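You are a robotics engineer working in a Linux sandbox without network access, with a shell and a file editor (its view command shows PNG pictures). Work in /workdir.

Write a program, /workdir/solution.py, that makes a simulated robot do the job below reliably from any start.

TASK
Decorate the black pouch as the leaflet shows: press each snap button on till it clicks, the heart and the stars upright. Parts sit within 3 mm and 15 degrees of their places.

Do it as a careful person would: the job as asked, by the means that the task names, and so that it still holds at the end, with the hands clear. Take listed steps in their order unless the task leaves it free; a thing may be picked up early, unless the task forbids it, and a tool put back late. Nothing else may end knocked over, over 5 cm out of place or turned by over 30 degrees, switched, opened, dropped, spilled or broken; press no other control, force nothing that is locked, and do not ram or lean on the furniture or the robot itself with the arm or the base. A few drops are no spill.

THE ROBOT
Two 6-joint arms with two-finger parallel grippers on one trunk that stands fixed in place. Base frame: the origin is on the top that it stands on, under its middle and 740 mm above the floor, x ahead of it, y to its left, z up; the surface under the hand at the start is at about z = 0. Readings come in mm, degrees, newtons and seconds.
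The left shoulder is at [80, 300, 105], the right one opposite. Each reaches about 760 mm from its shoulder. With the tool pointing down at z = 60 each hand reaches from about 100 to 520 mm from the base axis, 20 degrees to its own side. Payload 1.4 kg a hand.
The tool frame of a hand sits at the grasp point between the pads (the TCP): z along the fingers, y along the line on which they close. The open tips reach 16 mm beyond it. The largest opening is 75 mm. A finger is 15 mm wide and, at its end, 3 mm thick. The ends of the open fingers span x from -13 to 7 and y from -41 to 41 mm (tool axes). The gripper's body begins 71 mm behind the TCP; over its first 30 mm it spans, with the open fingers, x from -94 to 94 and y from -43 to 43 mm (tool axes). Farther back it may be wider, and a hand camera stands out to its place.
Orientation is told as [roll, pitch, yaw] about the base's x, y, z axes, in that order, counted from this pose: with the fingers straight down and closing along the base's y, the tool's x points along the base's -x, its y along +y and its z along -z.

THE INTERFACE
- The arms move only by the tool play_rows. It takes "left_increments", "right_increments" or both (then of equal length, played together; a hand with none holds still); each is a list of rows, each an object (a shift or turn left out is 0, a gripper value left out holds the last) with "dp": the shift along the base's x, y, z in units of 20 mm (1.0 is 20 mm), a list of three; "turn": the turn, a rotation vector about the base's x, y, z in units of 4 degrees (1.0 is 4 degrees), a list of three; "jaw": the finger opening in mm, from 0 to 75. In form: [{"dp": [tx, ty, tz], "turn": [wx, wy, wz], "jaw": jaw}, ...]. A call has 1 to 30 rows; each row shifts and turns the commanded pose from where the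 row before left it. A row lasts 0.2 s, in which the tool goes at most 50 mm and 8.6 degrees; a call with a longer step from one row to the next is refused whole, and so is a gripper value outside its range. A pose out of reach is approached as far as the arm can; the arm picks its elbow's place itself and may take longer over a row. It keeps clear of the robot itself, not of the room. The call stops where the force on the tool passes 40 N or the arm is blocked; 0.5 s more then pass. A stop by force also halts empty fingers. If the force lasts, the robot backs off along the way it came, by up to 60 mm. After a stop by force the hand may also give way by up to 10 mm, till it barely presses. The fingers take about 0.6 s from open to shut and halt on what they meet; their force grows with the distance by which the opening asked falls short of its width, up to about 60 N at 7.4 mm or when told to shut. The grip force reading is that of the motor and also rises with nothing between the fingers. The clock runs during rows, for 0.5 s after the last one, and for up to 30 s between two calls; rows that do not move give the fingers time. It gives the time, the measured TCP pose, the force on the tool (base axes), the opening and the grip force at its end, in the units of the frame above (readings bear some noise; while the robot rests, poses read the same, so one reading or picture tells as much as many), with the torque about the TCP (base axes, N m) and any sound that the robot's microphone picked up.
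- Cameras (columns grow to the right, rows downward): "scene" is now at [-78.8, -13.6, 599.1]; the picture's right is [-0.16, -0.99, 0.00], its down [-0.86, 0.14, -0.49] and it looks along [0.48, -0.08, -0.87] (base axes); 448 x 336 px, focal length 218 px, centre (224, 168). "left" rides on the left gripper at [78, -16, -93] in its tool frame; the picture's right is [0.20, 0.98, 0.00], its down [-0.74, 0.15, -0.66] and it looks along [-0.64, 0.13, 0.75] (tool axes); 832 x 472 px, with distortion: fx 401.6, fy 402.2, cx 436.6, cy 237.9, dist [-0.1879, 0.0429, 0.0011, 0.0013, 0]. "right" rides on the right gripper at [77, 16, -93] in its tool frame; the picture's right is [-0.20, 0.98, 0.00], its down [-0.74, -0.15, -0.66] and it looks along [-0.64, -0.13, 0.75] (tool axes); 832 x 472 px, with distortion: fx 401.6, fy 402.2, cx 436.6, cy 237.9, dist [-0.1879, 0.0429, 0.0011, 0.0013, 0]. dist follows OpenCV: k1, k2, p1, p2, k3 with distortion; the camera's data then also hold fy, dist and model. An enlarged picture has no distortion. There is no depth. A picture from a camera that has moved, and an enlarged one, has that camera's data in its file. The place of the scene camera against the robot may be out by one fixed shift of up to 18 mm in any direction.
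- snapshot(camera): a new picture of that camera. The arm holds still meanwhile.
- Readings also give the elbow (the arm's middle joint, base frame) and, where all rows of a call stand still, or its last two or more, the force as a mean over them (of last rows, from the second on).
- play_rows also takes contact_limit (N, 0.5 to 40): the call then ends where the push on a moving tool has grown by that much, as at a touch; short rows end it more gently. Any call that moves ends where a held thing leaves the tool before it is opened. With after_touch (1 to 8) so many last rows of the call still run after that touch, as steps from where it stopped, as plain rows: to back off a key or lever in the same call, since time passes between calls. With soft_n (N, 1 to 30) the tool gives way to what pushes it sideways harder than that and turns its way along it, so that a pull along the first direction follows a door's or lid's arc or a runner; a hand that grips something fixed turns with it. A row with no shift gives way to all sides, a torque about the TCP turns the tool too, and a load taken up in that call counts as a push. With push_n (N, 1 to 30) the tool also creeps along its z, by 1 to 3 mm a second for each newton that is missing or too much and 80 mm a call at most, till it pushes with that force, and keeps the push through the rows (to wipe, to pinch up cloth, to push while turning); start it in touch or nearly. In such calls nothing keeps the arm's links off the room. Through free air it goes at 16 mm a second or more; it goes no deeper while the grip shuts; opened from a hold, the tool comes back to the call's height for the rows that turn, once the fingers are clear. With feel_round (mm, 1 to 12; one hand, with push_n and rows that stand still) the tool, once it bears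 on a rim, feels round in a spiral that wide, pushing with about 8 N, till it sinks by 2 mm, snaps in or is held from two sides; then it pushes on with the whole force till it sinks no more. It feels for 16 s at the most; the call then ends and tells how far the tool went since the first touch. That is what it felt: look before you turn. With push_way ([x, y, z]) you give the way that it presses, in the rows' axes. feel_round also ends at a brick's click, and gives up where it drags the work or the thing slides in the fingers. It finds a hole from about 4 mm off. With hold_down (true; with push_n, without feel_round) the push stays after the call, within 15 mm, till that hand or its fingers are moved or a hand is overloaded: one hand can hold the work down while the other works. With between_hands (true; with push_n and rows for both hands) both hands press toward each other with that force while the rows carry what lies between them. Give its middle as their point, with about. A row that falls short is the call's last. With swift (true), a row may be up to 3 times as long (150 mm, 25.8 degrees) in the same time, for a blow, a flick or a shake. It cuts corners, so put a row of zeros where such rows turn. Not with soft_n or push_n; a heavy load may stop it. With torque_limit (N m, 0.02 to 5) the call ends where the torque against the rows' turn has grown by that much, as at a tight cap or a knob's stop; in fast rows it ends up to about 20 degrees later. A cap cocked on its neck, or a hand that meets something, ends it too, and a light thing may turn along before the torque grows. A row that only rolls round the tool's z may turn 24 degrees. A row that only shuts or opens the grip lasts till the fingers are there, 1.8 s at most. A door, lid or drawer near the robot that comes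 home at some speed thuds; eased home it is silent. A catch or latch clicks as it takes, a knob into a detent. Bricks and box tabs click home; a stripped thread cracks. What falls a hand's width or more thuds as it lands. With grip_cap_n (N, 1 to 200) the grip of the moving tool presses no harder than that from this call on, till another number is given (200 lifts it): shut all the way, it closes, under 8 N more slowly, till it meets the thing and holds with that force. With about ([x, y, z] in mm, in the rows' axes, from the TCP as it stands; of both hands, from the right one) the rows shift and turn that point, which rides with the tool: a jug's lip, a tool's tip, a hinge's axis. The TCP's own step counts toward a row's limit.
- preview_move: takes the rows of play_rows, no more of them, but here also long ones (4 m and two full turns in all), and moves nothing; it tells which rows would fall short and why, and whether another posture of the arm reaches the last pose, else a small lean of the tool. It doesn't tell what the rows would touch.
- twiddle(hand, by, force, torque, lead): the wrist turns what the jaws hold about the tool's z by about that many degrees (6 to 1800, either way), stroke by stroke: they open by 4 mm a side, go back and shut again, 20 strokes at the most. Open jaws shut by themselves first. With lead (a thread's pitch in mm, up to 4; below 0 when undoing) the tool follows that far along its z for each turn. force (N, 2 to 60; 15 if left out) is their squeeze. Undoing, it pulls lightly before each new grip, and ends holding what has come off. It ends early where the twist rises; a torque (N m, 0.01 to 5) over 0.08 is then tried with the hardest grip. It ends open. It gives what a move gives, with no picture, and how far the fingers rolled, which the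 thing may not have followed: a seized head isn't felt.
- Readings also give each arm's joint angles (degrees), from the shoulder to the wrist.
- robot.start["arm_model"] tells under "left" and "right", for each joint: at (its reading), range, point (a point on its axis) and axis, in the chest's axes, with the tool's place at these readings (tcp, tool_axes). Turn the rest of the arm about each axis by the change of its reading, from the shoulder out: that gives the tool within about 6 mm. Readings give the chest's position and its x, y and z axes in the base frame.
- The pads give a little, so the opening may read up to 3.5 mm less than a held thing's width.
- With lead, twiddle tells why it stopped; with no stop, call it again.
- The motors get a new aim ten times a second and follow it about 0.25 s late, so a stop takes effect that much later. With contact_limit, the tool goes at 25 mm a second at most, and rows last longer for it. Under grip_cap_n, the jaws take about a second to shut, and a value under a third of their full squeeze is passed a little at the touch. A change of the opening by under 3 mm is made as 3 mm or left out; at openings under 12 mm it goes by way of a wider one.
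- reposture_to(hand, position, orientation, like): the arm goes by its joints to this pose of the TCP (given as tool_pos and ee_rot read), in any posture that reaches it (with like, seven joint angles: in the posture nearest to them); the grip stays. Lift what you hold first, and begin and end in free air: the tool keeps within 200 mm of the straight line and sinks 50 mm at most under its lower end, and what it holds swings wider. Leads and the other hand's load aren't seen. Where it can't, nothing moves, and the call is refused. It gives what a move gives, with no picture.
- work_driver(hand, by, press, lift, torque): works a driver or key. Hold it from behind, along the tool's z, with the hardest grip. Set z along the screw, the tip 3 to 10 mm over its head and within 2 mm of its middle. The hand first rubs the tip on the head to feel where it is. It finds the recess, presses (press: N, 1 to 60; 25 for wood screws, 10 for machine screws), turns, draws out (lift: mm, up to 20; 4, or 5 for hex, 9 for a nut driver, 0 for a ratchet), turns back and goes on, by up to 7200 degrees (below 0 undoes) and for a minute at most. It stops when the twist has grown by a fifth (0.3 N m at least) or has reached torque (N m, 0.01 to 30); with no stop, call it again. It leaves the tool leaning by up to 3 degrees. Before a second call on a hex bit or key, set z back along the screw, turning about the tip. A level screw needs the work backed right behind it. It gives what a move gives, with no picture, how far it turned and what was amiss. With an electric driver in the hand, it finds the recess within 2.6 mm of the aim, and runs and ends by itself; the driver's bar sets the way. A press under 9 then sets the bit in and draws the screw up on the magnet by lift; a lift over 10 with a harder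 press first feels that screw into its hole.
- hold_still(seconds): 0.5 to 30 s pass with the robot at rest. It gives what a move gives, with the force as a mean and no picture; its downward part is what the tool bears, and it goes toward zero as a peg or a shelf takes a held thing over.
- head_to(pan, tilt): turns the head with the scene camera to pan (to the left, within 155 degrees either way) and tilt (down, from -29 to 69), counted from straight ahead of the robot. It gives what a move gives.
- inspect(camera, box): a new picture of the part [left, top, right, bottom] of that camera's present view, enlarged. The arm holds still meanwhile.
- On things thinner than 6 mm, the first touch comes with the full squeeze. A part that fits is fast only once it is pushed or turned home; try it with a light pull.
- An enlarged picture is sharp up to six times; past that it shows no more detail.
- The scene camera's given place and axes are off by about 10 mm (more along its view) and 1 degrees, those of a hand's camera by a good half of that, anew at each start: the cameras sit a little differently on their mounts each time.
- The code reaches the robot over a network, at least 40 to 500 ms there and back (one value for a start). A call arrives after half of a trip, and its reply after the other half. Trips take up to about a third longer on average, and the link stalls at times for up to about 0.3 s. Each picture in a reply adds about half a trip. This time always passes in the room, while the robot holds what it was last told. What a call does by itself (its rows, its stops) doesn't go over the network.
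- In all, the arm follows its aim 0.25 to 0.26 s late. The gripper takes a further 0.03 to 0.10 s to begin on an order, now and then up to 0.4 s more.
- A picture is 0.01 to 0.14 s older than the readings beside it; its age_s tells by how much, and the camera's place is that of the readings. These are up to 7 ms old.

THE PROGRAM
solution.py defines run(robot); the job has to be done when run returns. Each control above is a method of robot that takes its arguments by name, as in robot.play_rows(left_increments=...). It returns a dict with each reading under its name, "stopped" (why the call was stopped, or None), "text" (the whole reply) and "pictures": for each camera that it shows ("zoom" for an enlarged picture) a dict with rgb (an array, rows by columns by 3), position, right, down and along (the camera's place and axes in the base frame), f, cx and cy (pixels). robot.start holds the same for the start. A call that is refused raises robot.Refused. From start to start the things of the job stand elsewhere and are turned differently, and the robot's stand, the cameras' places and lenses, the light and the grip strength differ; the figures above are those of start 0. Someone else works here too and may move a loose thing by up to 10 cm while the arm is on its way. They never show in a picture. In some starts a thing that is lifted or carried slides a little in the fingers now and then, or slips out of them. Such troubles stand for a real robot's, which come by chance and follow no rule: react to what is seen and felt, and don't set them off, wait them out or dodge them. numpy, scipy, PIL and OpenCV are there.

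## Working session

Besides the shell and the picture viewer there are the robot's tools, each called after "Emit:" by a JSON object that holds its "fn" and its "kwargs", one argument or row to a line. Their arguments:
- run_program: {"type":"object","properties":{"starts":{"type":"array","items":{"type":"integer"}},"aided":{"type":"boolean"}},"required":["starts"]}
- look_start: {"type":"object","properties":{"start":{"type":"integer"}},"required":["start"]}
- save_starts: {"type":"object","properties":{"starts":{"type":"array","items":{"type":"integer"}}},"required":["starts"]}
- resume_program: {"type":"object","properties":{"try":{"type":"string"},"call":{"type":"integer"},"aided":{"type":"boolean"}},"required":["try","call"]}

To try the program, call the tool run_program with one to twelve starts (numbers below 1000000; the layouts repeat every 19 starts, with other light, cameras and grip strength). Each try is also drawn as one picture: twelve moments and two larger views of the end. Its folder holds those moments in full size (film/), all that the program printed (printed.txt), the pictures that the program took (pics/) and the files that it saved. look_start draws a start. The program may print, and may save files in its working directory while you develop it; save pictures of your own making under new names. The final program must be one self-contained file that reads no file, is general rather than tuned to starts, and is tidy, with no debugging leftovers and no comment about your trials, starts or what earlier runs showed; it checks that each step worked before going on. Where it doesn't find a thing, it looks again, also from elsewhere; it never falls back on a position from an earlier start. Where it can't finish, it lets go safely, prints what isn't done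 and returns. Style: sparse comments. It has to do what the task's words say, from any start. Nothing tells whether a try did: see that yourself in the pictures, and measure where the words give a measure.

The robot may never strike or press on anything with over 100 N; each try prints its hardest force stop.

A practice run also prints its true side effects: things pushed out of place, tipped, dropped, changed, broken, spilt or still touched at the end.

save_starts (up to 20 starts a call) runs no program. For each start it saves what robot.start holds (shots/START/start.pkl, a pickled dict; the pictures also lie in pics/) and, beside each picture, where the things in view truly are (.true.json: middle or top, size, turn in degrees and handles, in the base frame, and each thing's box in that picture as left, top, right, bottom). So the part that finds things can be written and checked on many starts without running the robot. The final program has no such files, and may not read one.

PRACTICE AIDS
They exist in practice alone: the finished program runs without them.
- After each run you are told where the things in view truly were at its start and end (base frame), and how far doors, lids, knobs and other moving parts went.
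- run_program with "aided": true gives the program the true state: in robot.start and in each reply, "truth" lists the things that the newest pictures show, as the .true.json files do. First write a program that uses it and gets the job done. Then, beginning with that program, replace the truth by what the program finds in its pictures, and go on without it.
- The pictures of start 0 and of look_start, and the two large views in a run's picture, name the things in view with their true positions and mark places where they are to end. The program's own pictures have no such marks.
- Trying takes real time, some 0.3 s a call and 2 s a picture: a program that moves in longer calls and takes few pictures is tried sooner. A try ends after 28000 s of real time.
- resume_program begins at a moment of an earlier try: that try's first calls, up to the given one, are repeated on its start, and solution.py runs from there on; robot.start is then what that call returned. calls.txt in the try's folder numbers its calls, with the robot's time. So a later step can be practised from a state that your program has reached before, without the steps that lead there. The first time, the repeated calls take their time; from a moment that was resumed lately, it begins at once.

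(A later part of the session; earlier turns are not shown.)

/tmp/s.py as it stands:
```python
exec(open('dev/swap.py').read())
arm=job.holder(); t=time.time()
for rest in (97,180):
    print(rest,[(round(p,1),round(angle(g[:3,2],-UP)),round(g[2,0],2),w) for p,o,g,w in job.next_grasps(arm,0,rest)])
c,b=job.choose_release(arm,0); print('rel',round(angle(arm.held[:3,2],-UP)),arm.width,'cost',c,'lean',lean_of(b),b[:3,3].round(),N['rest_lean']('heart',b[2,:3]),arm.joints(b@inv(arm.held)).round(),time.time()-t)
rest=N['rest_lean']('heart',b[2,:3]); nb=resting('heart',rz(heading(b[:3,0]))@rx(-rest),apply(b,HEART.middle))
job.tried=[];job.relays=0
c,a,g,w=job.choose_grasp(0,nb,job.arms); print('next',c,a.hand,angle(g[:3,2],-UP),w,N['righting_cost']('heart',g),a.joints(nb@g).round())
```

```bash
cd /workdir && cat src/e_pouch.py src/f_room.py src/h_plan.py
```

```text
# ---------------------------------------------------------------- the pouch (x right, y up as on the leaflet, z from the table)

POUCH_TOP, RIM, RIM_Z, SOCKET_TOP = 14.0, 9.05, 17.7, 18.0
SEAM_X, SEAM_Y, SEAM_Z = 98.0, -53.0, 14.4
MARKS = 32


def beyond_pouch(pouch, places):
    return (np.abs(apply(inv(pouch), places)[..., :2] - (0, 5)) - (105, 65)).max(-1)


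def on_arc(degrees):
    return rz(degrees)[:2, 1] * 78.0 + [0, -30.0]


STEPS = [("heart", (0, 7.0)), ("star", (-28.0, -30.0)), ("star", (28.0, -30.0)),
         ("red", on_arc(75)), ("orange", on_arc(50)), ("yellow", on_arc(25)), ("green", on_arc(0)),
         ("teal", on_arc(-25)), ("blue", on_arc(-50)), ("purple", on_arc(-75))]
SOCKETS = np.array([[*place, SOCKET_TOP] for _, place in STEPS])


def seam_points():
    ys = np.arange(SEAM_Y + 3, 62, 1.5)
    xs = np.arange(-SEAM_X + 4, SEAM_X - 3, 1.5)
    points = [(s * SEAM_X, y, SEAM_Z) for s in (-1, 1) for y in ys] + [(x, SEAM_Y, SEAM_Z) for x in xs]
    normals = [(s, 0, 0) for s in (-1, 1) for _ in ys] + [(0, -1, 0)] * len(xs)
    return np.array(points), np.array(normals, float)


SEAM, SEAM_OUT = seam_points()
SEAM_SIDE = SEAM_OUT[:, 0] - 2


def ring_map(view, camera, points, step):
    """How much each point of a level grid looks like the middle of a socket."""
    pixels = view.project(apply(inv(camera), points))
    level = np.log(view.sample(view.grey, pixels) + 8)
    level = cv2.GaussianBlur(level, (0, 0), 0.6 / step)
    gy, gx = np.gradient(level, step)
    gain = view.shows(pixels) / (np.hypot(gx, gy) + 0.08)
    offsets = grid((0, 0), (16, 16), step, 0)
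    r = norm(offsets)
    band = np.exp(-0.5 * ((r - RIM) / 1.0) ** 2)
    kernel = (-unit(offsets) * (band / band.sum())[..., None]).astype(np.float32)
    return sum(cv2.filter2D((g * gain).astype(np.float32), -1, kernel[..., k]) for k, g in enumerate((gx, gy)))


def match_pattern(spots, weights, slack):
    """Best fits of the sockets' pattern to spots: (score, turn and scale, shift), as complex numbers."""
    z = spots[:, 0] + 1j * spots[:, 1]
    w = SOCKETS[:, 0] + 1j * SOCKETS[:, 1]
    i, j = np.triu_indices(len(z), 1)
    a, b = np.nonzero(~np.eye(len(w), dtype=bool))
    scale = (z[i] - z[j])[:, None] / (w[a] - w[b])
    pair, model = np.nonzero(np.abs(np.abs(scale) - 1) < slack)
    scale = scale[pair, model]
    shift = z[i[pair]] - scale * w[a[model]]
    miss = np.abs((scale[:, None] * w + shift[:, None])[..., None] - z)
    score = (weights * np.exp(-0.5 * (miss / 3.5) ** 2)).max(2).sum(1)
    fits = []
    for k in np.argsort(-score):
        if all(abs(shift[k] - s) > 8 or abs(scale[k] - c) > 0.15 for _, c, s in fits):
            fits.append((score[k], scale[k], shift[k]))
            if len(fits) == 4:
                break
    return fits


def leather_marks(view, camera, bare, reach):
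    """Rim and seam points seen near where a camera (posed in the pouch's frame) expects them:
    the points, their pixels, the normals in the picture, and the step that each belongs to."""
    ring = circle(MARKS)
    rims = (SOCKETS[bare, None] + ring * RIM + [0, 0, RIM_Z - SOCKET_TOP]).reshape(-1, 3)
    points = np.r_[rims, SEAM]
    normals = np.r_[np.tile(ring, (len(bare), 1)), SEAM_OUT]
    owner = np.r_[np.repeat(bare, len(ring)), SEAM_SIDE].astype(int)
    step = 0.2
    across = np.arange(-reach - 1, reach + 1.01, step)
    pixels = view.project(apply(inv(camera), points[:, None] + across[:, None] * normals[:, None]))
    grey = ndimage.gaussian_filter1d(view.sample(view.grey, pixels), 1.0, axis=1)
    floor = grey[:, -5:].mean(1, keepdims=True) + 10
    rim = (grey[:, 3:-7] - grey[:, 7:-3]) / floor
    seam = (grey[:, 5:-5] - np.maximum(grey[:, :-10], grey[:, 10:])) / floor
    place, height = peaks(np.where(owner[:, None] < 0, seam, rim))
    seen = view.shows(pixels).all(1) & (height > np.where(owner < 0, 0.35, 0.2))
    found = view.project(apply(inv(camera), points + (across[5] + place * step)[:, None] * normals))
    normals = picture_normals(view, inv(camera), points, np.cross(UP, normals), normals)
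    return points[seen], found[seen], normals[seen], owner[seen]


def seated_pose(step, spin):
    return frame(rz(spin), SOCKETS[step] - STUD * UP)


def button_marks(view, camera, step, spin, image, reach):
    """The same for the outline of a button that sits on its socket."""
    seat = seated_pose(step, spin)
    pose = inv(camera) @ seat
    if pose[2, 3] > 30 and view.shows(view.project(pose[:3, 3]), -40):
        points, normals = SHAPES[STEPS[step][0]].outline(view, pose)
        if len(points) > 12:
            some = np.linspace(0, len(points) - 1, MARKS).astype(int)
            found, seen, _ = find_edges(view, image, pose, points[some], normals[some], reach, 10.0)
            return apply(seat, points[some][seen]), found[seen], normals[some][seen], np.full(seen.sum(), step)
    return np.zeros((0, 3)), np.zeros((0, 2)), np.zeros((0, 2)), np.zeros(0, int)


def swayed(camera, x):
    pivot = frame(None, (0, 0, 150.0))
    return camera @ pivot @ nudge(x) @ inv(pivot)


def fit_pouch(view, camera, seated, reaches=(3.0, 2.0, 1.2, 1.0), spread=(6, 6, 6, 2, 2, 2)):
    """Refine a camera's pose in the pouch's frame; seated holds the turn of each button that is on.
    Gives a quality, the pose and the share of each socket or button that fits."""
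    bare = [step for step in range(len(STEPS)) if step not in seated]
    images = {step: chroma_map(view, STEPS[step][0]) for step in seated}
    x = np.zeros(7)
    for reach in reaches:
        marks = [leather_marks(view, swayed(camera, x), bare, reach)]
        marks += [button_marks(view, swayed(camera, x), step, seated[step], images[step], reach) for step in seated]
        points, found, normals, owner = (np.concatenate(part) for part in zip(*marks))
        if len(points) < 25:
            return 0.0, camera, np.zeros(len(STEPS))
        scale = view.f[0] / apply(inv(camera), points)[:, 2]

        def misses(x):
            # A blurred picture makes the bright rims wider, by x[6].
            miss = ((view.project(apply(inv(swayed(camera, x)), points)) - found) * normals).sum(1) / scale
            return miss + x[6] * np.isin(owner, bare)

        x = settle(misses, x, (*spread, 0.15), 0.25 * reach, 4)
    shares = np.bincount(3 + owner[np.abs(misses(x)) < 0.38], minlength=3 + len(STEPS)) / MARKS
    seams, shares = shares[:3], shares[3:]
    return np.clip(shares - 0.3, 0, 0.5).sum() * 2 + np.minimum(seams, 0.7).sum(), swayed(camera, x), shares


def search_pouch(view, camera, balance, middle, half, seated):
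    """Look for the pouch in a part of the table; gives what fit_pouch gives."""
    points = grid(middle, (half, half), 1.0, SOCKET_TOP)
    rings = ring_map(view, camera, points, 1.0)
    top = (rings == ndimage.maximum_filter(rings, 15)) & (rings > 0.12)
    order = np.argsort(-rings[top])[:26]
    spots, weights = points[top][order], rings[top][order]
    hues = hue_map(view, balance)
    for kind in {STEPS[step][0] for step in seated}:
        for place, size, _ in colour_spots(view, camera, colour_maps(hues, kind)[0], SOCKET_TOP + 8):
            if 80 < size < 700 and norm(place[:2] - middle) < 1.4 * half:
                spots, weights = np.r_[spots, [place]], np.r_[weights, 0.4]
    best = 0.0, camera, np.zeros(len(STEPS))
    if len(spots) < 2:
        return best
    rays = apply(inv(camera), spots)
    for _, scale, shift in match_pattern(spots, weights, 0.12):
        guess = inv(frame(rz(np.degrees(np.angle(scale))), (shift.real, shift.imag, 0))) @ camera
        guess[:3, 3] = (guess[:3, 3] - UP * SOCKET_TOP) / abs(scale) + UP * SOCKET_TOP
        x = np.zeros(6)
        for reach in (7, 7, 5):
            apart = norm((on_plane(swayed(guess, x), rays, spots[:, 2:]) - SOCKETS[:, None])[..., :2])
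            near = apart.min(1) < reach
            which = apart.argmin(1)[near]
            x = settle(lambda x: (on_plane(swayed(guess, x), rays[which], spots[which, 2:]) - SOCKETS[near])[:, :2].ravel(),
                       x, (15, 15, 15, 4, 4, 4), 1.0, 3)
        fit = fit_pouch(view, swayed(guess, x), seated, (3.0, 3.0, 2.0, 1.2, 1.0), (12, 12, 12, 4, 4, 4))
        best = max(best, fit, key=lambda fit: fit[0])
    return best


# ---------------------------------------------------------------- the table, and what the arms must keep clear of

JOINT_RANGE = {"left": np.array([(-173, 148), (-88, 118), (2, 175), (-88, 88), (-88, 88), (-118, 118)]),
               "right": np.array([(-148, 173), (-88, 118), (2, 175), (-88, 88), (-88, 88), (-118, 118)])}
LEAFLET_HALF, LEAFLET_DEPTH, LEAFLET_TOP, LEAFLET_LEAN = 210.0, 193.0, 265.0, np.radians(20)
HAND_BALLS = np.array([(-79, 28, -87, 16), (-79, -28, -87, 16), (-5, 28, -87, 16), (-5, -28, -87, 16),
                       (-44, 0, -108, 38), (-44, 0, -155, 38), (-40, 0, -55, 18)], float)
FINGER_BALLS = ((-81, 18, -62, 14), (-12, 6, -35, 18), (0, 0, 8, 9))
GUARD_BALLS = np.array([(85, -19, -119, 17), (-36, 0, -155, 37), (-71, 45, -65, 25), (-71, -45, -65, 25),
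                        (-8, 48, -60, 23), (-8, -48, -60, 23), (0, 39, -2, 12), (0, -39, -2, 12)], float)
POLE = [([(8, 0, 81), (-121, 0, 371)], 23), ([(0, 0, 29), (-6, 0, 35)], 52)]
CELL = 5.0


def bulk(hand, q, gap):
    """Balls that cover the hand and the wrist, as centres and radii; the last four are the fingers' ends."""
    _, _, wrist, root, tool = links(hand, q)
    fingers = [(x, side * (gap / 2 + y), z, radius) for x, y, z, radius in FINGER_BALLS for side in (-1, 1)]
    balls = np.r_[HAND_BALLS, [(76, -16 * SIDE[hand], -97, 20)], fingers]
    motor = root + 58 * rz(q[0]) @ ry(q[1:4].sum() - 180)[:, 0]
    return np.r_[[wrist, motor], apply(tool, balls[:, :3])], np.r_[45, 35, balls[:, 3]]


def from_rod(points, a, b):
    t = np.clip((points - a) @ (b - a) / ((b - a) @ (b - a)), 0, 1)
    return norm(points - a - t[:, None] * (b - a))


def self_clearance(hand, q):
    """The room between a hand and the robot's own parts, as far as the arm insists on it."""
    shoulder, elbow, wrist, root, tool = links(hand, q)
    motor = root + rz(q[0]) @ ry(q[1:4].sum() - 180) @ [80, 0, -7]
    centres = np.r_[apply(tool, GUARD_BALLS[:, :3] * [1, SIDE[hand], 1]), [motor], np.linspace(wrist, elbow, 6)[:4]]
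    radii = np.r_[GUARD_BALLS[:, 3], 27, 56, 39, 39, 39]
    plates = [(foot(side) + [(0, -71, 42), (0, 71, 42)], 41) for side in SIDE]
    gaps = [from_rod(centres, *np.array(ends)) - radii - r for ends, r in plates + POLE]
    return min(np.min(gaps), (from_rod(centres, shoulder, elbow) - radii - 45)[:-4].min())


def skeleton(hand, q):
    """Balls that cover a whole arm."""
    shoulder, elbow, wrist, root, _ = links(hand, q)
    centres, radii = bulk(hand, q, 75)
    rods = np.r_[np.linspace(foot(hand), shoulder, 4), np.linspace(shoulder, elbow, 9), np.linspace(elbow, wrist, 9), [root]]
    return np.r_[rods, centres], np.r_[np.full(len(rods), 48.0), radii]


def robot_mask(view, joints):
    """The pixels of a scene picture that the arms and the camera's pole may cover."""
    mask = np.zeros(view.grey.shape, np.uint8)
    parts = [(np.linspace((0, 0, 0), (-95, 0, 380), 16), np.r_[42, np.full(15, 16.0)])]
    for hand, q in joints.items():
        parts += [skeleton(hand, q), (foot(hand) + np.outer([-70, -35, 35, 70], (0, 1, 0)), np.full(4, 40.0))]
    for centres, radii in parts:
        for point, radius in zip(apply(inv(view.pose), centres), radii):
            if point[2] > 80:
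                middle = np.clip(view.project(point), -9999, 9999).astype(int).tolist()
                cv2.circle(mask, middle, int((radius + 16) * view.f[0] * norm(point) / point[2] ** 2), 1, -1)
    return mask > 0


class Room:
    """A map of the table from the scene camera, with the leaflet and the wall behind it."""

    def __init__(self):
        self.cells = grid((250, 0), (900, 900), CELL, 0)
        self.seen, self.mat, self.pale, self.dark = np.zeros((4, *self.cells.shape[:2]), bool)
        self.table = np.ones_like(self.mat)
        self.open = self.wide_open = self.outside = np.zeros(self.mat.shape)
        self.leaflet = self.wall = None

    def at(self, layer, points):
        index = np.rint((np.asarray(points)[..., :2] - self.cells[0, 0, :2]) / CELL).astype(int)
        index = np.clip(index, 0, len(self.cells) - 1)
        return layer[index[..., 1], index[..., 0]]

    def add(self, view, balance, hidden):
        local = apply(inv(view.pose), self.cells)
        pixels = view.project(local)
        tint = tints(view, balance)
        mat = mat_map(tint)
        level = tint[2] - np.median(tint[2][mat] if mat.any() else tint[2])
        seen = view.shows(pixels) & (local[..., 2] > 50) & (view.sample(hidden.astype(np.float32), pixels) == 0)
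        pale = ~mat & (level > -0.7) & (np.abs(tint[0] + 0.2) < 0.13)
        self.seen |= seen
        for layer, image in ((self.mat, mat), (self.pale, pale), (self.dark, level < -0.85)):
            layer[seen] = view.sample(image.astype(np.float32), pixels)[seen] > 0.5
        large = ndimage.binary_opening(self.seen & ~self.mat, np.ones((9, 9)))
        self.open = ndimage.distance_transform_edt(self.mat) * CELL
        self.wide_open = ndimage.distance_transform_edt(~large) * CELL

    def find_bounds(self):
        """Find the mat's outline, then the leaflet's foot within it, then the wall and the mat's other edges."""
        solid = cv2.morphologyEx(self.mat.astype(np.uint8), cv2.MORPH_OPEN, np.ones((7, 7)))
        count, labels = cv2.connectedComponents(cv2.dilate(solid, np.ones((25, 25))))
        if count < 2:
            return False
        solid = (solid > 0) & (labels == 1 + np.bincount(labels[solid > 0])[1:].argmax())
        hull = cv2.convexHull(cv2.findNonZero(solid.astype(np.uint8)))
        self.table = cv2.fillConvexPoly(np.zeros(solid.shape, np.uint8), hull, 1) > 0
        inner = ndimage.distance_transform_edt(self.table) * CELL > 45
        level = np.select([self.pale, self.mat, self.seen], [1, -1, -0.5], 0).astype(np.float32)
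        best = 0.25, None
        for way in np.arange(-90, 90.1, 1.5):
            points = grid((450, 0), (350, 800), CELL, 0) @ rz(way).T
            strip = cv2.blur(self.at(level, points), (3, int(2 * LEAFLET_HALF / CELL) + 1))
            step = (strip[:, 4:] - strip[:, :-4]) / 2 * self.at(inner, points[:, 2:-2])
            k = np.unravel_index(step.argmax(), step.shape)
            if step[k] > best[0]:
                best = step[k], frame(rz(way), points[:, 2:-2][k])
        if best[1] is None:
            return False
        self.leaflet = best[1]
        ways = [self.leaflet[:3, :3] @ rz(a)[:, 0] for a in np.arange(-16, 16.1, 1)]
        depths = [self.cells[solid] @ way for way in ways]
        k = np.argmax([(depth > depth.max() - 15).sum() for depth in depths])
        self.wall = ways[k], max(depths[k].max(), self.leaflet[:3, 3] @ ways[k] + LEAFLET_DEPTH)
        level = (self.cells @ rz(heading(ways[k])))[..., :2]
        self.outside = np.maximum(level - level[solid].max(0), level[solid].min(0) - level).max(-1)
        return True

    def clearance(self, centres, radii):
        if self.leaflet is None:
            return np.inf
        x, y, z = apply(inv(self.leaflet), centres).T
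        face = (np.abs(x - LEAFLET_DEPTH / 2) - LEAFLET_DEPTH / 2) * np.cos(LEAFLET_LEAN) + z * np.sin(LEAFLET_LEAN)
        gaps = np.c_[face, np.abs(y) - LEAFLET_HALF - 10, z - LEAFLET_TOP]
        leaflet = norm(np.maximum(gaps, 0)) + np.minimum(gaps.max(1), 0)
        return (np.minimum(leaflet, self.wall[1] - 15 - centres @ self.wall[0]) - radii).min()

    def open_table(self, place):
        """Whether a place that a camera sees is on the mat, and not a picture on the leaflet."""
        if self.leaflet is None:
            return True
        x, y, _ = apply(inv(self.leaflet), place)
        pictured = x > 0 and abs(y) < LEAFLET_HALF + 5 + 0.45 * x
        return place @ self.wall[0] < self.wall[1] and self.at(self.outside, place) < 30 and not pictured

    def dark_places(self):
        """Where the pouch may be, the likeliest first."""
        share = cv2.blur((self.dark & self.table).astype(np.float32), (21, 21))
        share = cv2.GaussianBlur(share, (0, 0), 5)
        top = (share == ndimage.maximum_filter(share, 25)) & (share > 0.25)
        return [place for place in self.cells[top][np.argsort(-share[top])] if self.open_table(place)][:4]


# ---------------------------------------------------------------- choosing how to hold a button and where to take it

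SPINS = range(0, 360, 18)
TILTS = (0, -9, 9, -18, 18, -27, 27, -35, 35, -42, 42)
OPENING = 13.0
EYE = (78, 0, -93)


def holds(kind, upright):
    """Where the pads may meet a button: a price, the turn of their line, the point between them, the width there."""
    if kind == "heart":
        slanting = [(45 * upright, way - side * 47.4, np.array([side * 2.6, 2.4, 7.5]), 23.8) for side in (-1, 1) for way in (0, 180)]
        lengthwise = [(60, spin, np.array([0, 0, 7.5]), 24.6) for spin in (0, 180)]
        return [(0, spin, np.array([0, 5.5, 7.5]), 27.2) for spin in (90, 270)] + slanting + lengthwise
    if kind == "star":
        return [(0, spin + way, rz(spin) @ [0, 4.4, 7.5], 27.0) for spin in range(0, 360, 72) for way in (90, 270)]
    return [(0, spin, np.array([0, 0, 7.5]), 20.0) for spin in SPINS]


def fingertips(gap):
    return np.concatenate([finger(FINGER_END[:4], gap, side) for side in (-1, 1)])


def on_edge(pose):
    return 60 < lean_of(pose) < 120


def rest_lean(kind, up):
    """How far over a button comes to lie when let go with that way in its frame up; None if that is open."""
    lean = angle(up, UP)
    if lean < 62:
        return HEART_LEAN * (kind == "heart")
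    if kind == "heart":
        # On its edge, the heart stands only on both lobes, and only if it needn't rock far.
        return 97 if lean > 88 and up[1] < -0.93 else 180
    return None


def falls_back(kind, up):
    """A cost for letting go of a button, with that way in its frame up, so that it may fall on its face."""
    rest = rest_lean(kind, up)
    over = max(0, angle(up, UP) - (52 if rest == HEART_LEAN else 99))
    return 70 if rest == 180 else min(70, 3 * over + 10 * (rest == 97))


def slanted(held, slant):
    """The way up in the tool's frame once the hand slants so as to set a held button more upright."""
    return turn(unit(np.cross(-UP, held[:3, 2])) * min(slant, angle(held[:3, 2], -UP))) @ -UP


def righting_cost(kind, grasp):
    """A cost for setting a button upright from a grasp; the hand can slant farthest toward its camera."""
    up = grasp[:3, :3] @ slanted(inv(grasp), 46 if grasp[2, 0] < 0 else 35)
    return 0.3 * max(0, angle(grasp[:3, 2], -UP) - 30) + falls_back(kind, up)


def plainness(kind, eye):
    """How well a button shows from a place in its frame; 0.5 is enough to measure it."""
    facing = unit(eye - SHAPES[kind].middle)[2]
    return {"heart": max(facing, -0.7 * facing), "star": abs(facing)}.get(kind, facing + 0.5)


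def lowest_tip(held, gap):
    """The fingertips' height over the stud's end of a button held at that pose in the tool's frame."""
    return apply(inv(held), fingertips(gap))[:, 2].min()


def drawn_back(kind, button, grasp, width):
    """How far a grasp has to be drawn back to keep the fingertips off the table, and later off the pouch."""
    lowest = {"heart": 2.6, "star": 1.8}.get(kind, 3.2)
    floor = bottom(kind, button)
    tips = apply(grasp, fingertips(width + OPENING))
    back = (floor + lowest - 0.3 - apply(button, tips)[:, 2].min()) / -(button @ grasp)[2, 2]
    return max(0.0, back, (lowest + 0.2 - tips[:, 2].min()) / -grasp[2, 2] if lean_of(button) < 35 else 0.0)


def grasps(kind, button):
    """The ways to take a button as it lies: (price, the tool in the button's frame, width, a name for like ways)."""
    upright = lean_of(button) < 35
    depth, weight = (11.5, 0.25) if SHAPES[kind] is ROUND else (10.5, 0.5)
    for least, spin, middle, width in holds(kind, upright):
        for tilt in TILTS if upright else range(-180, 180, 4):
            rot = rz(spin) @ ry(tilt) @ DOWN
            axes = button[:3, :3] @ rot
            slant, skew = angle(axes[:, 2], -UP), abs(angle(axes[:, 1], UP) - 90)
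            if slant > 45 or skew > 24:
                continue
            # On a flat button, slanting fingers reach lowest with one corner of their ends.
            corner = np.clip(1 - tilt / 9, -2.5, 2.5) if upright else np.clip(1 - 7 * axes[2, 0] * (not on_edge(button)), -2.5, 4.5)
            grasp = frame(rot, middle - rot @ [corner, 0, depth])
            back = drawn_back(kind, button, grasp, width)
            price = least + weight * back ** 2 + (skew / 7) ** 2 + (min(abs(tilt), 30) / 14) ** 2 + (slant / 25) ** 2
            if upright and kind == "star":
                price += (tilt / 8) ** 2
            if not upright:
                price += 30 * np.clip(0.5 - plainness(kind, apply(grasp, EYE)), 0, 0.7)
            yield price, grasp @ frame(None, (0, 0, -back)), width, (spin % (SHAPES[kind].period or 1), tilt, round(back))


def seats(step):
    """The button's poses on the pouch that will do, with the stud's end on top of the socket, and their prices."""
    kind = STEPS[step][0]
    spins = {"heart": (0, -5, 5), "star": range(0, 360, 72)}.get(kind, SPINS)
    return [(3.0 * (kind == "heart" and spin != 0), frame(rz(spin), SOCKETS[step])) for spin in spins]


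def crowding(tool, gap, things):
    """A cost for fingers that come near things, given as place and radius."""
    tips = apply(tool, np.r_[fingertips(gap), [(-11, s * (gap / 2 + 4), 6) for s in (-1, 1)]])
    room = min((norm((tips - place)[:, :2]).min() - radius for place, radius in things), default=99)
    return squeeze(max(room, 0), 7) + 5 * max(0, min(-room, 4))


def best_seat(arm, step, held, width, pouch, seated):
    """The cost and the seat that suit an arm best, with a button held at that pose in the tool's frame."""
    others = [(apply(pouch, SOCKETS[k]), 10 if SHAPES[STEPS[k][0]] is ROUND else 14) for k in seated]
    marks = apply(pouch, np.delete(SOCKETS, step, 0))
    best = 3 * BARRED, None
    for price, seat in seats(step):
        tool = pouch @ seat @ inv(held)
        # Far out the arm is so soft that a push shoves the stud sideways.
        cost = price + arm.strain(tool, width) + max(0, norm((tool[:3, 3] - foot(arm.hand))[:2]) - 420) / 6
        if cost < min(best[0], BARRED):
            hover = shifted(tool, 20 * UP)
            ahead, aside, _ = apply(inv(hover), marks).T
            shown = (arm.lens.shows(arm.lens.project(apply(inv(hover @ arm.eye), marks)), 30) & (np.abs(aside) > -1.2 * ahead - 10)).sum()
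            cost += (arm.strain(hover, width) + crowding(tool, width + 7, others) + 0.4 * (9 - shown)
                     + (arm.joints(tool)[5] / 70) ** 2)
            best = min(best, (cost, seat), key=lambda choice: choice[0])
    return best


def resting(kind, rot, place):
    """A button's pose with its middle over a place and its lowest point on the table."""
    shape = SHAPES[kind]
    return frame(rot, (*(place - rot @ shape.middle)[:2], -(shape.hull @ rot[2]).min()))
```

```bash
cd /workdir && python dev/build.py && cp solution.py dev/final_v13.py && grep -n "note(\|traceback\|truth\|open(" solution.py; python -m pyflakes solution.py 2>&1 | head; awk 'length>150' solution.py | wc -l
```

```text
undefined place in top
undefined rolls in top
2288 lines
python3.13: No module named pyflakes
3
```

Emit:
{"fn": "run_program", "kwargs": {
  "starts": [124,125,126,127,128,129,130,131,132,133,134,135]
}}

```text
start 124: the program ran to its end; ended at 718 s after 463 calls; force stops 0; side effects: none; picture: runs/052_start124/film.png
truly, at the start (base frame, mm): leather pouch middle [328.0, -41.0, 7.0], turned 180.0 degrees; round snap button middle [264.0, 67.0, 8.0], turned 20.0 degrees; star snap button middle [166.0, -20.0, 6.0], turned -131.0 degrees; round snap button middle [334.0, 292.0, 8.0], turned -145.0 degrees; round snap button middle [403.0, 112.0, 8.0], turned -152.0 degrees; round snap button middle [424.0, 223.0, 8.0], turned -19.0 degrees; round snap button middle [154.0, 54.0, 8.0], turned -154.0 degrees; round snap button middle [398.0, -325.0, 8.0], turned -41.0 degrees; heart snap button middle [369.0, -144.0, 7.0], turned -123.0 degrees; star snap button middle [275.0, -148.0, 6.0], turned -8.0 degrees; round snap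 button middle [149.0, -191.0, 8.0], turned 165.0 degrees; spare snap button middle [318.0, -260.0, 17.0], turned -90.0 degrees; spare snap button middle [318.0, 224.0, 17.0], turned -90.0 degrees; button board middle [295.0, -260.0, 6.0], turned -90.0 degrees; button board middle [295.0, 180.0, 6.0], turned -90.0 degrees; leaflet middle [563.0, 31.0, 133.0], turned -92.0 degrees
truly, at the end (base frame, mm): leather pouch middle [330.0, -42.0, 7.0], turned 180.0 degrees; round snap button middle [297.0, -78.0, 23.0], turned -1.0 degrees; star snap button middle [304.0, -7.0, 21.0], turned -108.0 degrees; round snap button middle [406.0, -27.0, 23.0], turned 125.0 degrees; round snap button middle [255.0, -27.0, 23.0], turned -151.0 degrees; round snap button middle [363.0, -78.0, 23.0], turned 144.0 degrees; round snap button middle [390.0, -57.0, 23.0], turned -156.0 degrees; round snap button middle [271.0, -57.0, 23.0], turned 66.0 degrees; heart snap button middle [330.0, -44.0, 22.0], turned 180.0 degrees; star snap button middle [359.0, -6.0, 21.0], turned -37.0 degrees; round snap button middle [330.0, -85.0, 23.0], turned -176.0 degrees; button board middle [295.0, -260.0, 6.0], turned -90.0 degrees; spare snap button middle [318.0, 224.0, 17.0], turned -90.0 degrees; spare snap button middle [318.0, -260.0, 17.0], turned -90.0 degrees; button board middle [295.0, 180.0, 6.0], turned -90.0 degrees
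Setback: the right arm fell short of a pose.
All ten buttons snapped in.

start 125: the program ran to its end; ended at 643 s after 359 calls; force stops 0; side effects: none; picture: runs/052_start125/film.png
truly, at the start (base frame, mm): leather pouch middle [365.0, 142.0, 7.0], turned -85.0 degrees; round snap button middle [456.0, 358.0, 8.0], turned -160.0 degrees; round snap button middle [265.0, 520.0, 8.0], turned 111.0 degrees; round snap button middle [235.0, 256.0, 8.0], turned 106.0 degrees; round snap button middle [215.0, 116.0, 8.0], turned -129.0 degrees; round snap button middle [177.0, -21.0, 8.0], turned 105.0 degrees; heart snap button middle [138.0, 98.0, 7.0], turned -162.0 degrees; star snap button middle [392.0, -11.0, 6.0], turned 105.0 degrees; round snap button middle [62.0, -79.0, 8.0], turned 87.0 degrees; spare snap button middle [318.0, 424.0, 17.0], turned -90.0 degrees; spare snap button middle [318.0, -60.0, 17.0], turned -90.0 degrees; button board middle [295.0, -60.0, 6.0], turned -90.0 degrees; button board middle [295.0, 380.0, 6.0], turned -90.0 degrees; suede tassel middle [649.0, -260.0, 305.0], turned -91.0 degrees; suede tassel middle [649.0, -170.0, 305.0], turned -96.0 degrees; leaflet middle [573.0, 103.0, 133.0], turned -93.0 degrees
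truly, at the end (base frame, mm): leather pouch middle [366.0, 141.0, 7.0], turned -85.0 degrees; star snap button middle [334.0, 112.0, 21.0], turned -14.0 degrees; round snap button middle [345.0, 215.0, 23.0], turned -21.0 degrees; round snap button middle [358.0, 65.0, 23.0], turned 63.0 degrees; round snap button middle [399.0, 177.0, 23.0], turned 56.0 degrees; round snap button middle [376.0, 202.0, 23.0], turned -86.0 degrees; round snap button middle [387.0, 83.0, 23.0], turned -160.0 degrees; heart snap button middle [368.0, 141.0, 22.0], turned -84.0 degrees; star snap button middle [328.0, 165.0, 21.0], turned 131.0 degrees; round snap button middle [409.0, 145.0, 23.0], turned 38.0 degrees; scrap tray middle [215.0, -565.0, 11.0], turned -90.0 degrees; button board middle [295.0, 380.0, 6.0], turned -90.0 degrees; spare snap button middle [318.0, 424.0, 17.0], turned -90.0 degrees
All ten buttons snapped in.

start 126: the program ran to its end; ended at 631 s after 384 calls; force stops 0; side effects: none; picture: runs/052_start126/film.png
truly, at the start (base frame, mm): leather pouch middle [255.0, 60.0, 7.0], turned -90.0 degrees; round snap button middle [152.0, 271.0, 8.0], turned 70.0 degrees; star snap button middle [343.0, 380.0, 6.0], turned 136.0 degrees; round snap button middle [145.0, 48.0, 8.0], turned -89.0 degrees; round snap button middle [345.0, 446.0, 8.0], turned 143.0 degrees; round snap button middle [461.0, -195.0, 8.0], turned -84.0 degrees; round snap button middle [96.0, 90.0, 8.0], turned 151.0 degrees; heart snap button middle [228.0, -270.0, 7.0], turned -175.0 degrees; star snap button middle [45.0, -78.0, 6.0], turned -18.0 degrees; round snap button middle [100.0, -14.0, 8.0], turned -10.0 degrees; leaflet middle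 [505.0, 180.0, 133.0], turned -98.0 degrees; spare snap button middle [268.0, 324.0, 17.0], turned -90.0 degrees; button board middle [245.0, 280.0, 6.0], turned -90.0 degrees; spare snap button middle [268.0, -160.0, 17.0], turned -90.0 degrees; button board middle [245.0, -160.0, 6.0], turned -90.0 degrees; suede tassel middle [599.0, -270.0, 305.0], turned -96.0 degrees
truly, at the end (base frame, mm): leather pouch middle [255.0, 59.0, 7.0], turned -90.0 degrees; round snap button middle [291.0, 27.0, 23.0], turned -75.0 degrees; star snap button middle [221.0, 33.0, 21.0], turned -17.0 degrees; round snap button middle [240.0, 135.0, 23.0], turned -171.0 degrees; round snap button middle [240.0, -16.0, 23.0], turned -37.0 degrees; round snap button middle [291.0, 92.0, 23.0], turned 68.0 degrees; round snap button middle [270.0, 119.0, 23.0], turned 48.0 degrees; round snap button middle [270.0, 0.0, 23.0], turned -122.0 degrees; heart snap button middle [257.0, 59.0, 22.0], turned -91.0 degrees; star snap button middle [222.0, 87.0, 21.0], turned -91.0 degrees; round snap button middle [298.0, 59.0, 23.0], turned -84.0 degrees; scrap tray middle [165.0, -665.0, 11.0], turned -90.0 degrees; button board middle [245.0, 280.0, 6.0], turned -90.0 degrees; spare snap button middle [268.0, 324.0, 17.0], turned -90.0 degrees; button board middle [245.0, -160.0, 6.0], turned -90.0 degrees; spare snap button middle [268.0, -160.0, 17.0], turned -90.0 degrees
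All ten buttons snapped in.

start 127: the program ran to its end; ended at 606 s after 363 calls; force stops 0; side effects: none; picture: runs/052_start127/film.png
truly, at the start (base frame, mm): leather pouch middle [305.0, -240.0, 7.0], turned -90.0 degrees; round snap button middle [421.0, -166.0, 8.0], turned 160.0 degrees; star snap button middle [103.0, -93.0, 6.0], turned -54.0 degrees; round snap button middle [103.0, -146.0, 8.0], turned -155.0 degrees; round snap button middle [411.0, 35.0, 8.0], turned 119.0 degrees; round snap button middle [189.0, -150.0, 8.0], turned 149.0 degrees; heart snap button middle [386.0, -546.0, 7.0], turned 166.0 degrees; round snap button middle [415.0, -420.0, 8.0], turned 63.0 degrees; leaflet middle [562.0, -322.0, 133.0], turned -93.0 degrees; spare snap button middle [318.0, -460.0, 17.0], turned -90.0 degrees; button board middle [295.0, -460.0, 6.0], turned -90.0 degrees; spare snap button middle [318.0, 24.0, 17.0], turned -90.0 degrees; button board middle [295.0, -20.0, 6.0], turned -90.0 degrees; suede tassel middle [649.0, -570.0, 305.0], turned -96.0 degrees
truly, at the end (base frame, mm): leather pouch middle [304.0, -240.0, 7.0], turned -90.0 degrees; round snap button middle [340.0, -273.0, 23.0], turned 108.0 degrees; star snap button middle [271.0, -211.0, 21.0], turned -89.0 degrees; round snap button middle [290.0, -164.0, 23.0], turned -156.0 degrees; round snap button middle [289.0, -315.0, 23.0], turned 84.0 degrees; round snap button middle [319.0, -299.0, 23.0], turned 114.0 degrees; heart snap button middle [306.0, -240.0, 22.0], turned -91.0 degrees; star snap button middle [269.0, -266.0, 21.0], turned -17.0 degrees; button board middle [295.0, -460.0, 6.0], turned -90.0 degrees
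All ten buttons snapped in.

start 128: the program ran to its end; ended at 751 s after 472 calls; force stops 0; side effects: none; picture: runs/052_start128/film.png
truly, at the start (base frame, mm): leather pouch middle [334.0, -248.0, 7.0], turned -69.0 degrees; round snap button middle [450.0, 2.0, 8.0], turned -28.0 degrees; star snap button middle [70.0, -116.0, 6.0], turned -144.0 degrees; round snap button middle [200.0, -189.0, 8.0], turned 71.0 degrees; round snap button middle [79.0, -28.0, 8.0], turned 4.0 degrees; round snap button middle [140.0, -110.0, 8.0], turned -19.0 degrees; round snap button middle [120.0, -458.0, 8.0], turned -142.0 degrees; round snap button middle [65.0, -443.0, 8.0], turned -150.0 degrees; star snap button middle [165.0, -251.0, 6.0], turned 114.0 degrees; round snap button middle [377.0, -414.0, 8.0], turned 99.0 degrees; leaflet middle [563.0, -250.0, 133.0], turned -93.0 degrees; spare snap button middle [318.0, -460.0, 17.0], turned -90.0 degrees; button board middle [295.0, -460.0, 6.0], turned -90.0 degrees; spare snap button middle [318.0, 24.0, 17.0], turned -90.0 degrees; button board middle [295.0, -20.0, 6.0], turned -90.0 degrees; suede tassel middle [649.0, -570.0, 305.0], turned -96.0 degrees
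truly, at the end (base frame, mm): leather pouch middle [336.0, -249.0, 7.0], turned -70.0 degrees; round snap button middle [381.0, -267.0, 23.0], turned -160.0 degrees; star snap button middle [294.0, -236.0, 21.0], turned -141.0 degrees; round snap button middle [296.0, -183.0, 23.0], turned 93.0 degrees; round snap button middle [348.0, -325.0, 23.0], turned -66.0 degrees; round snap button middle [358.0, -206.0, 23.0], turned -108.0 degrees; round snap button middle [330.0, -187.0, 23.0], turned -35.0 degrees; round snap button middle [371.0, -300.0, 23.0], turned 31.0 degrees; heart snap button middle [338.0, -248.0, 22.0], turned -70.0 degrees; star snap button middle [312.0, -288.0, 21.0], turned 144.0 degrees; round snap button middle [377.0, -234.0, 23.0], turned -132.0 degrees; button board middle [295.0, -460.0, 6.0], turned -90.0 degrees; spare snap button middle [318.0, -460.0, 17.0], turned -90.0 degrees
All ten buttons snapped in.

start 129: the program ran to its end; ended at 662 s after 386 calls; force stops 0; side effects: none; picture: runs/052_start129/film.png
truly, at the start (base frame, mm): leather pouch middle [305.0, 60.0, 7.0], turned -90.0 degrees; star snap button middle [130.0, 240.0, 6.0], turned -80.0 degrees; round snap button middle [414.0, 299.0, 8.0], turned 101.0 degrees; round snap button middle [426.0, 384.0, 8.0], turned -101.0 degrees; round snap button middle [404.0, 182.0, 8.0], turned 82.0 degrees; round snap button middle [425.0, -125.0, 8.0], turned 162.0 degrees; round snap button middle [413.0, -24.0, 8.0], turned -132.0 degrees; heart snap button middle [164.0, -235.0, 7.0], turned -99.0 degrees; star snap button middle [191.0, 154.0, 6.0], turned 6.0 degrees; round snap button middle [78.0, -102.0, 8.0], turned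 108.0 degrees; spare snap button middle [318.0, 324.0, 17.0], turned -90.0 degrees; button board middle [295.0, 280.0, 6.0], turned -90.0 degrees; spare snap button middle [318.0, -160.0, 17.0], turned -90.0 degrees; button board middle [295.0, -160.0, 6.0], turned -90.0 degrees; leaflet middle [566.0, 106.0, 133.0], turned -93.0 degrees; suede tassel middle [649.0, -270.0, 305.0], turned -96.0 degrees
truly, at the end (base frame, mm): leather pouch middle [305.0, 59.0, 7.0], turned -90.0 degrees; round snap button middle [341.0, 26.0, 23.0], turned -123.0 degrees; star snap button middle [269.0, 30.0, 21.0], turned 126.0 degrees; round snap button middle [291.0, 134.0, 23.0], turned 29.0 degrees; round snap button middle [290.0, -16.0, 23.0], turned -137.0 degrees; round snap button middle [341.0, 91.0, 23.0], turned 137.0 degrees; round snap button middle [321.0, 118.0, 23.0], turned 162.0 degrees; round snap button middle [320.0, -1.0, 23.0], turned 119.0 degrees; heart snap button middle [307.0, 59.0, 22.0], turned -92.0 degrees; star snap button middle [270.0, 88.0, 21.0], turned 55.0 degrees; round snap button middle [348.0, 58.0, 23.0], turned 53.0 degrees; button board middle [295.0, 280.0, 6.0], turned -90.0 degrees; spare snap button middle [318.0, 324.0, 17.0], turned -90.0 degrees
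All ten buttons snapped in.

start 130: the program ran to its end; ended at 772 s after 486 calls; force stops 0; side effects: none; picture: runs/052_start130/film.png
truly, at the start (base frame, mm): leather pouch middle [305.0, -140.0, 7.0], turned -90.0 degrees; round snap button middle [149.0, 197.0, 8.0], turned 177.0 degrees; star snap button middle [162.0, -214.0, 6.0], turned 59.0 degrees; round snap button middle [76.0, 121.0, 8.0], turned -160.0 degrees; round snap button middle [377.0, 117.0, 8.0], turned 12.0 degrees; round snap button middle [125.0, 43.0, 8.0], turned 160.0 degrees; round snap button middle [427.0, -129.0, 8.0], turned 23.0 degrees; round snap button middle [383.0, -480.0, 8.0], turned 76.0 degrees; round snap button middle [367.0, -348.0, 8.0], turned 134.0 degrees; spare snap button middle [318.0, -360.0, 17.0], turned -90.0 degrees; button board middle [295.0, -360.0, 6.0], turned -90.0 degrees; spare snap button middle [318.0, 124.0, 17.0], turned -90.0 degrees; leaflet middle [570.0, -159.0, 133.0], turned -87.0 degrees; button board middle [295.0, 80.0, 6.0], turned -90.0 degrees; suede tassel middle [649.0, -470.0, 305.0], turned -96.0 degrees; suede tassel middle [649.0, -560.0, 305.0], turned -91.0 degrees
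truly, at the end (base frame, mm): leather pouch middle [307.0, -139.0, 7.0], turned -90.0 degrees; round snap button middle [343.0, -172.0, 23.0], turned 72.0 degrees; star snap button middle [271.0, -168.0, 21.0], turned 126.0 degrees; round snap button middle [293.0, -64.0, 23.0], turned -107.0 degrees; round snap button middle [292.0, -215.0, 23.0], turned -24.0 degrees; round snap button middle [343.0, -107.0, 23.0], turned 36.0 degrees; round snap button middle [323.0, -80.0, 23.0], turned -103.0 degrees; round snap button middle [322.0, -199.0, 23.0], turned 131.0 degrees; heart snap button middle [309.0, -139.0, 22.0], turned -92.0 degrees; star snap button middle [271.0, -112.0, 21.0], turned 127.0 degrees; round snap button middle [350.0, -140.0, 23.0], turned 153.0 degrees; button board middle [295.0, -360.0, 6.0], turned -90.0 degrees; spare snap button middle [318.0, -360.0, 17.0], turned -90.0 degrees
All ten buttons snapped in.

start 131: the program ran to its end; ended at 563 s after 378 calls; force stops 0; side effects: none; picture: runs/052_start131/film.png
truly, at the start (base frame, mm): leather pouch middle [315.0, -95.0, 7.0], turned -45.0 degrees; round snap button middle [86.0, -82.0, 8.0], turned 136.0 degrees; star snap button middle [247.0, 193.0, 6.0], turned -81.0 degrees; round snap button middle [253.0, 52.0, 8.0], turned 67.0 degrees; round snap button middle [101.0, 162.0, 8.0], turned -99.0 degrees; round snap button middle [410.0, -38.0, 8.0], turned -108.0 degrees; round snap button middle [448.0, -89.0, 8.0], turned 19.0 degrees; heart snap button middle [419.0, -343.0, 7.0], turned -4.0 degrees; star snap button middle [467.0, -146.0, 6.0], turned -156.0 degrees; round snap button middle [559.0, -224.0, 8.0], turned -28.0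 degrees; button board middle [463.0, -258.0, 6.0], turned -45.0 degrees; spare snap button middle [479.0, -242.0, 17.0], turned -45.0 degrees; spare snap button middle [137.0, 100.0, 17.0], turned -45.0 degrees; button board middle [152.0, 53.0, 6.0], turned -45.0 degrees; leaflet middle [532.0, 57.0, 133.0], turned -38.0 degrees
truly, at the end (base frame, mm): leather pouch middle [317.0, -97.0, 7.0], turned -44.0 degrees; round snap button middle [366.0, -94.0, 23.0], turned -144.0 degrees; star snap button middle [274.0, -103.0, 21.0], turned -115.0 degrees; round snap button middle [252.0, -55.0, 23.0], turned 40.0 degrees; round snap button middle [361.0, -160.0, 23.0], turned -161.0 degrees; round snap button middle [318.0, -48.0, 23.0], turned -64.0 degrees; round snap button middle [284.0, -44.0, 23.0], turned 118.0 degrees; round snap button middle [371.0, -127.0, 23.0], turned 118.0 degrees; heart snap button middle [318.0, -95.0, 22.0], turned -44.0 degrees; star snap button middle [313.0, -143.0, 21.0], turned 173.0 degrees; spare snap button middle [137.0, 100.0, 17.0], turned -45.0 degrees; button board middle [152.0, 53.0, 6.0], turned -45.0 degrees
All ten buttons snapped in.

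start 132: the program ran to its end; ended at 651 s after 450 calls; force stops 0; side effects: none; picture: runs/052_start132/film.png
truly, at the start (base frame, mm): leather pouch middle [262.0, -156.0, 7.0], turned -77.0 degrees; round snap button middle [157.0, 42.0, 8.0], turned 95.0 degrees; star snap button middle [59.0, 64.0, 6.0], turned -80.0 degrees; round snap button middle [152.0, 0.0, 8.0], turned -95.0 degrees; round snap button middle [155.0, 101.0, 8.0], turned -164.0 degrees; round snap button middle [420.0, -49.0, 8.0], turned 61.0 degrees; round snap button middle [379.0, -186.0, 8.0], turned -121.0 degrees; round snap button middle [409.0, -303.0, 8.0], turned 161.0 degrees; star snap button middle [393.0, -450.0, 6.0], turned -33.0 degrees; round snap button middle [84.0, -447.0, 8.0], turned -125.0 degrees; spare snap button middle [318.0, -360.0, 17.0], turned -90.0 degrees; button board middle [295.0, -360.0, 6.0], turned -90.0 degrees; spare snap button middle [318.0, 124.0, 17.0], turned -90.0 degrees; button board middle [295.0, 80.0, 6.0], turned -90.0 degrees; leaflet middle [568.0, -52.0, 133.0], turned -86.0 degrees
truly, at the end (base frame, mm): leather pouch middle [262.0, -156.0, 7.0], turned -77.0 degrees; round snap button middle [303.0, -181.0, 23.0], turned 13.0 degrees; star snap button middle [235.0, -191.0, 21.0], turned -78.0 degrees; round snap button middle [231.0, -86.0, 23.0], turned -119.0 degrees; round snap button middle [263.0, -233.0, 23.0], turned 173.0 degrees; round snap button middle [289.0, -116.0, 23.0], turned -52.0 degrees; round snap button middle [263.0, -95.0, 23.0], turned -53.0 degrees; round snap button middle [289.0, -211.0, 23.0], turned -132.0 degrees; heart snap button middle [263.0, -156.0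, 22.0], turned -80.0 degrees; star snap button middle [220.0, -136.0, 21.0], turned 66.0 degrees; round snap button middle [303.0, -147.0, 23.0], turned -99.0 degrees; button board middle [295.0, -360.0, 6.0], turned -90.0 degrees; spare snap button middle [318.0, -360.0, 17.0], turned -90.0 degrees
All ten buttons snapped in.

start 133: the program ran to its end; ended at 614 s after 400 calls; force stops 0; side effects: none; picture: runs/052_start133/film.png
truly, at the start (base frame, mm): leather pouch middle [305.0, -140.0, 7.0], turned -90.0 degrees; round snap button middle [158.0, -61.0, 8.0], turned -96.0 degrees; round snap button middle [361.0, 221.0, 8.0], turned -23.0 degrees; round snap button middle [132.0, 99.0, 8.0], turned -82.0 degrees; round snap button middle [391.0, -320.0, 8.0], turned -21.0 degrees; round snap button middle [301.0, -464.0, 8.0], turned 30.0 degrees; heart snap button middle [422.0, -219.0, 7.0], turned 46.0 degrees; star snap button middle [434.0, -395.0, 6.0], turned 123.0 degrees; spare snap button middle [318.0, -360.0, 17.0], turned -90.0 degrees; button board middle [295.0, -360.0, 6.0], turned -90.0 degrees; leaflet middle [584.0, -135.0, 133.0], turned -91.0 degrees; button board middle [295.0, 80.0, 6.0], turned -90.0 degrees; suede tassel middle [649.0, -470.0, 305.0], turned -96.0 degrees; suede tassel middle [649.0, -560.0, 305.0], turned -91.0 degrees; pompom keyring middle [649.0, 560.0, 309.0], turned -84.0 degrees
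truly, at the end (base frame, mm): leather pouch middle [305.0, -140.0, 7.0], turned -90.0 degrees; round snap button middle [341.0, -173.0, 23.0], turned -133.0 degrees; star snap button middle [269.0, -169.0, 21.0], turned 126.0 degrees; round snap button middle [290.0, -65.0, 23.0], turned 77.0 degrees; round snap button middle [290.0, -216.0, 23.0], turned -147.0 degrees; round snap button middle [341.0, -107.0, 23.0], turned -172.0 degrees; round snap button middle [320.0, -80.0, 23.0], turned 33.0 degrees; round snap button middle [320.0, -200.0, 23.0], turned 118.0 degrees; heart snap button middle [307.0, -140.0, 22.0], turned -92.0 degrees; star snap button middle [270.0, -114.0, 21.0], turned -160.0 degrees; round snap button middle [348.0, -140.0, 23.0], turned 61.0 degrees; button board middle [295.0, -360.0, 6.0], turned -90.0 degrees
All ten buttons snapped in.

start 134: the program ran to its end; ended at 597 s after 385 calls; force stops 0; side effects: none; picture: runs/052_start134/film.png
truly, at the start (base frame, mm): leather pouch middle [338.0, 126.0, 7.0], turned -178.0 degrees; round snap button middle [167.0, 286.0, 8.0], turned 18.0 degrees; star snap button middle [464.0, 343.0, 6.0], turned 117.0 degrees; round snap button middle [261.0, 10.0, 8.0], turned 23.0 degrees; round snap button middle [177.0, -27.0, 8.0], turned -173.0 degrees; round snap button middle [178.0, -242.0, 8.0], turned 53.0 degrees; round snap button middle [416.0, -251.0, 8.0], turned -63.0 degrees; heart snap button middle [186.0, -121.0, 7.0], turned -93.0 degrees; star snap button middle [410.0, -92.0, 6.0], turned 109.0 degrees; spare snap button middle [318.0, 324.0, 17.0], turned -90.0 degrees; button board middle [295.0, 280.0, 6.0], turned -90.0 degrees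; spare snap button middle [318.0, -160.0, 17.0], turned -90.0 degrees; button board middle [295.0, -160.0, 6.0], turned -90.0 degrees; suede tassel middle [649.0, -270.0, 305.0], turned -96.0 degrees; suede tassel middle [649.0, -360.0, 305.0], turned -91.0 degrees; suede tassel middle [649.0, -450.0, 305.0], turned -86.0 degrees
truly, at the end (base frame, mm): leather pouch middle [342.0, 125.0, 7.0], turned -180.0 degrees; round snap button middle [309.0, 89.0, 23.0], turned -108.0 degrees; star snap button middle [369.0, 161.0, 21.0], turned 36.0 degrees; round snap button middle [417.0, 140.0, 23.0], turned 7.0 degrees; round snap button middle [266.0, 140.0, 23.0], turned -66.0 degrees; round snap button middle [375.0, 90.0, 23.0], turned -154.0 degrees; round snap button middle [402.0, 110.0, 23.0], turned 18.0 degrees; round snap button middle [282.0, 110.0, 23.0], turned -7.0 degrees; heart snap button middle [342.0, 123.0, 22.0], turned -180.0 degrees; star snap button middle [314.0, 159.0, 21.0], turned -178.0 degrees; round snap button middle [342.0, 82.0, 23.0], turned -43.0 degrees; scrap tray middle [215.0, -665.0, 11.0], turned -90.0 degrees; button board middle [295.0, 280.0, 6.0], turned -90.0 degrees
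All ten buttons snapped in.

start 135: the program ran to its end; ended at 550 s after 359 calls; force stops 0; side effects: none; picture: runs/052_start135/film.png
truly, at the start (base frame, mm): leather pouch middle [255.0, 210.0, 7.0], turned -90.0 degrees; round snap button middle [360.0, 456.0, 8.0], turned -10.0 degrees; round snap button middle [337.0, 362.0, 8.0], turned 116.0 degrees; heart snap button middle [154.0, 15.0, 7.0], turned 6.0 degrees; star snap button middle [143.0, -77.0, 6.0], turned -124.0 degrees; leaflet middle [520.0, 243.0, 133.0], turned -89.0 degrees; button board middle [245.0, 430.0, 6.0], turned -90.0 degrees; suede tassel middle [599.0, -210.0, 305.0], turned -91.0 degrees; suede tassel middle [599.0, -120.0, 305.0], turned -96.0 degrees; scrap tray middle [165.0, -515.0, 11.0], turned -90.0 degrees; button board middle [245.0, -10.0, 6.0], turned -90.0 degrees; leaflet middle [444.0, -715.0, 133.0], turned -90.0 degrees
truly, at the end (base frame, mm): leather pouch middle [257.0, 209.0, 7.0], turned -90.0 degrees; star snap button middle [221.0, 238.0, 21.0], turned 54.0 degrees; round snap button middle [242.0, 284.0, 23.0], turned -81.0 degrees; round snap button middle [243.0, 134.0, 23.0], turned 118.0 degrees; round snap button middle [292.0, 242.0, 23.0], turned -78.0 degrees; round snap button middle [272.0, 269.0, 23.0], turned -123.0 degrees; round snap button middle [272.0, 149.0, 23.0], turned 52.0 degrees; heart snap button middle [259.0, 209.0, 22.0], turned -90.0 degrees; star snap button middle [223.0, 181.0, 21.0], turned -89.0 degrees; round snap button middle [300.0, 209.0, 23.0], turned 150.0 degrees; scrap tray middle [165.0, -515.0, 11.0], turned -90.0 degrees; button board middle [245.0, 430.0, 6.0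], turned -90.0 degrees
All ten buttons snapped in.
```

```bash
cd /workdir && cmp solution.py dev/final_v13.py && cat dev/last.py && python dev/last.py 052 && ls runs/052_start124 | head
```

```text
"python dev/last.py RUNPREFIX -> /tmp/last.png: the pouch, rectified, from each run's last wide hand picture that shows it"
import sys,glob,json,re
import numpy as np, cv2
G={}; exec(open('solution.py').read(),G); globals().update(G)
def load(f):
    d=json.load(open(f[:-4]+'.json')); d['rgb']=cv2.imread(f)[...,::-1].copy(); return View(d)
ims=[]
for run in sorted(sum((glob.glob('runs/%s*'%p) for p in sys.argv[1:]),[])):
    fs=sorted((f for f in glob.glob(run+'/pics/*.png') if f.endswith(('left.png','right.png'))),key=lambda f:int(f.split('/')[-1].split('_')[0]))
    im=cv2.resize(cv2.imread(fs[-1]),(520,295),interpolation=cv2.INTER_AREA)
    cv2.putText(im,run[9:],(3,16),0,.6,(0,0,255),2); ims.append(im)
while len(ims)%3: ims.append(ims[0]*0)
cv2.imwrite('/tmp/last.png',np.vstack([np.hstack(ims[k:k+3]) for k in range(0,len(ims),3)]))
calls.txt
film
film.png
pics
printed.txt
solution.py
```

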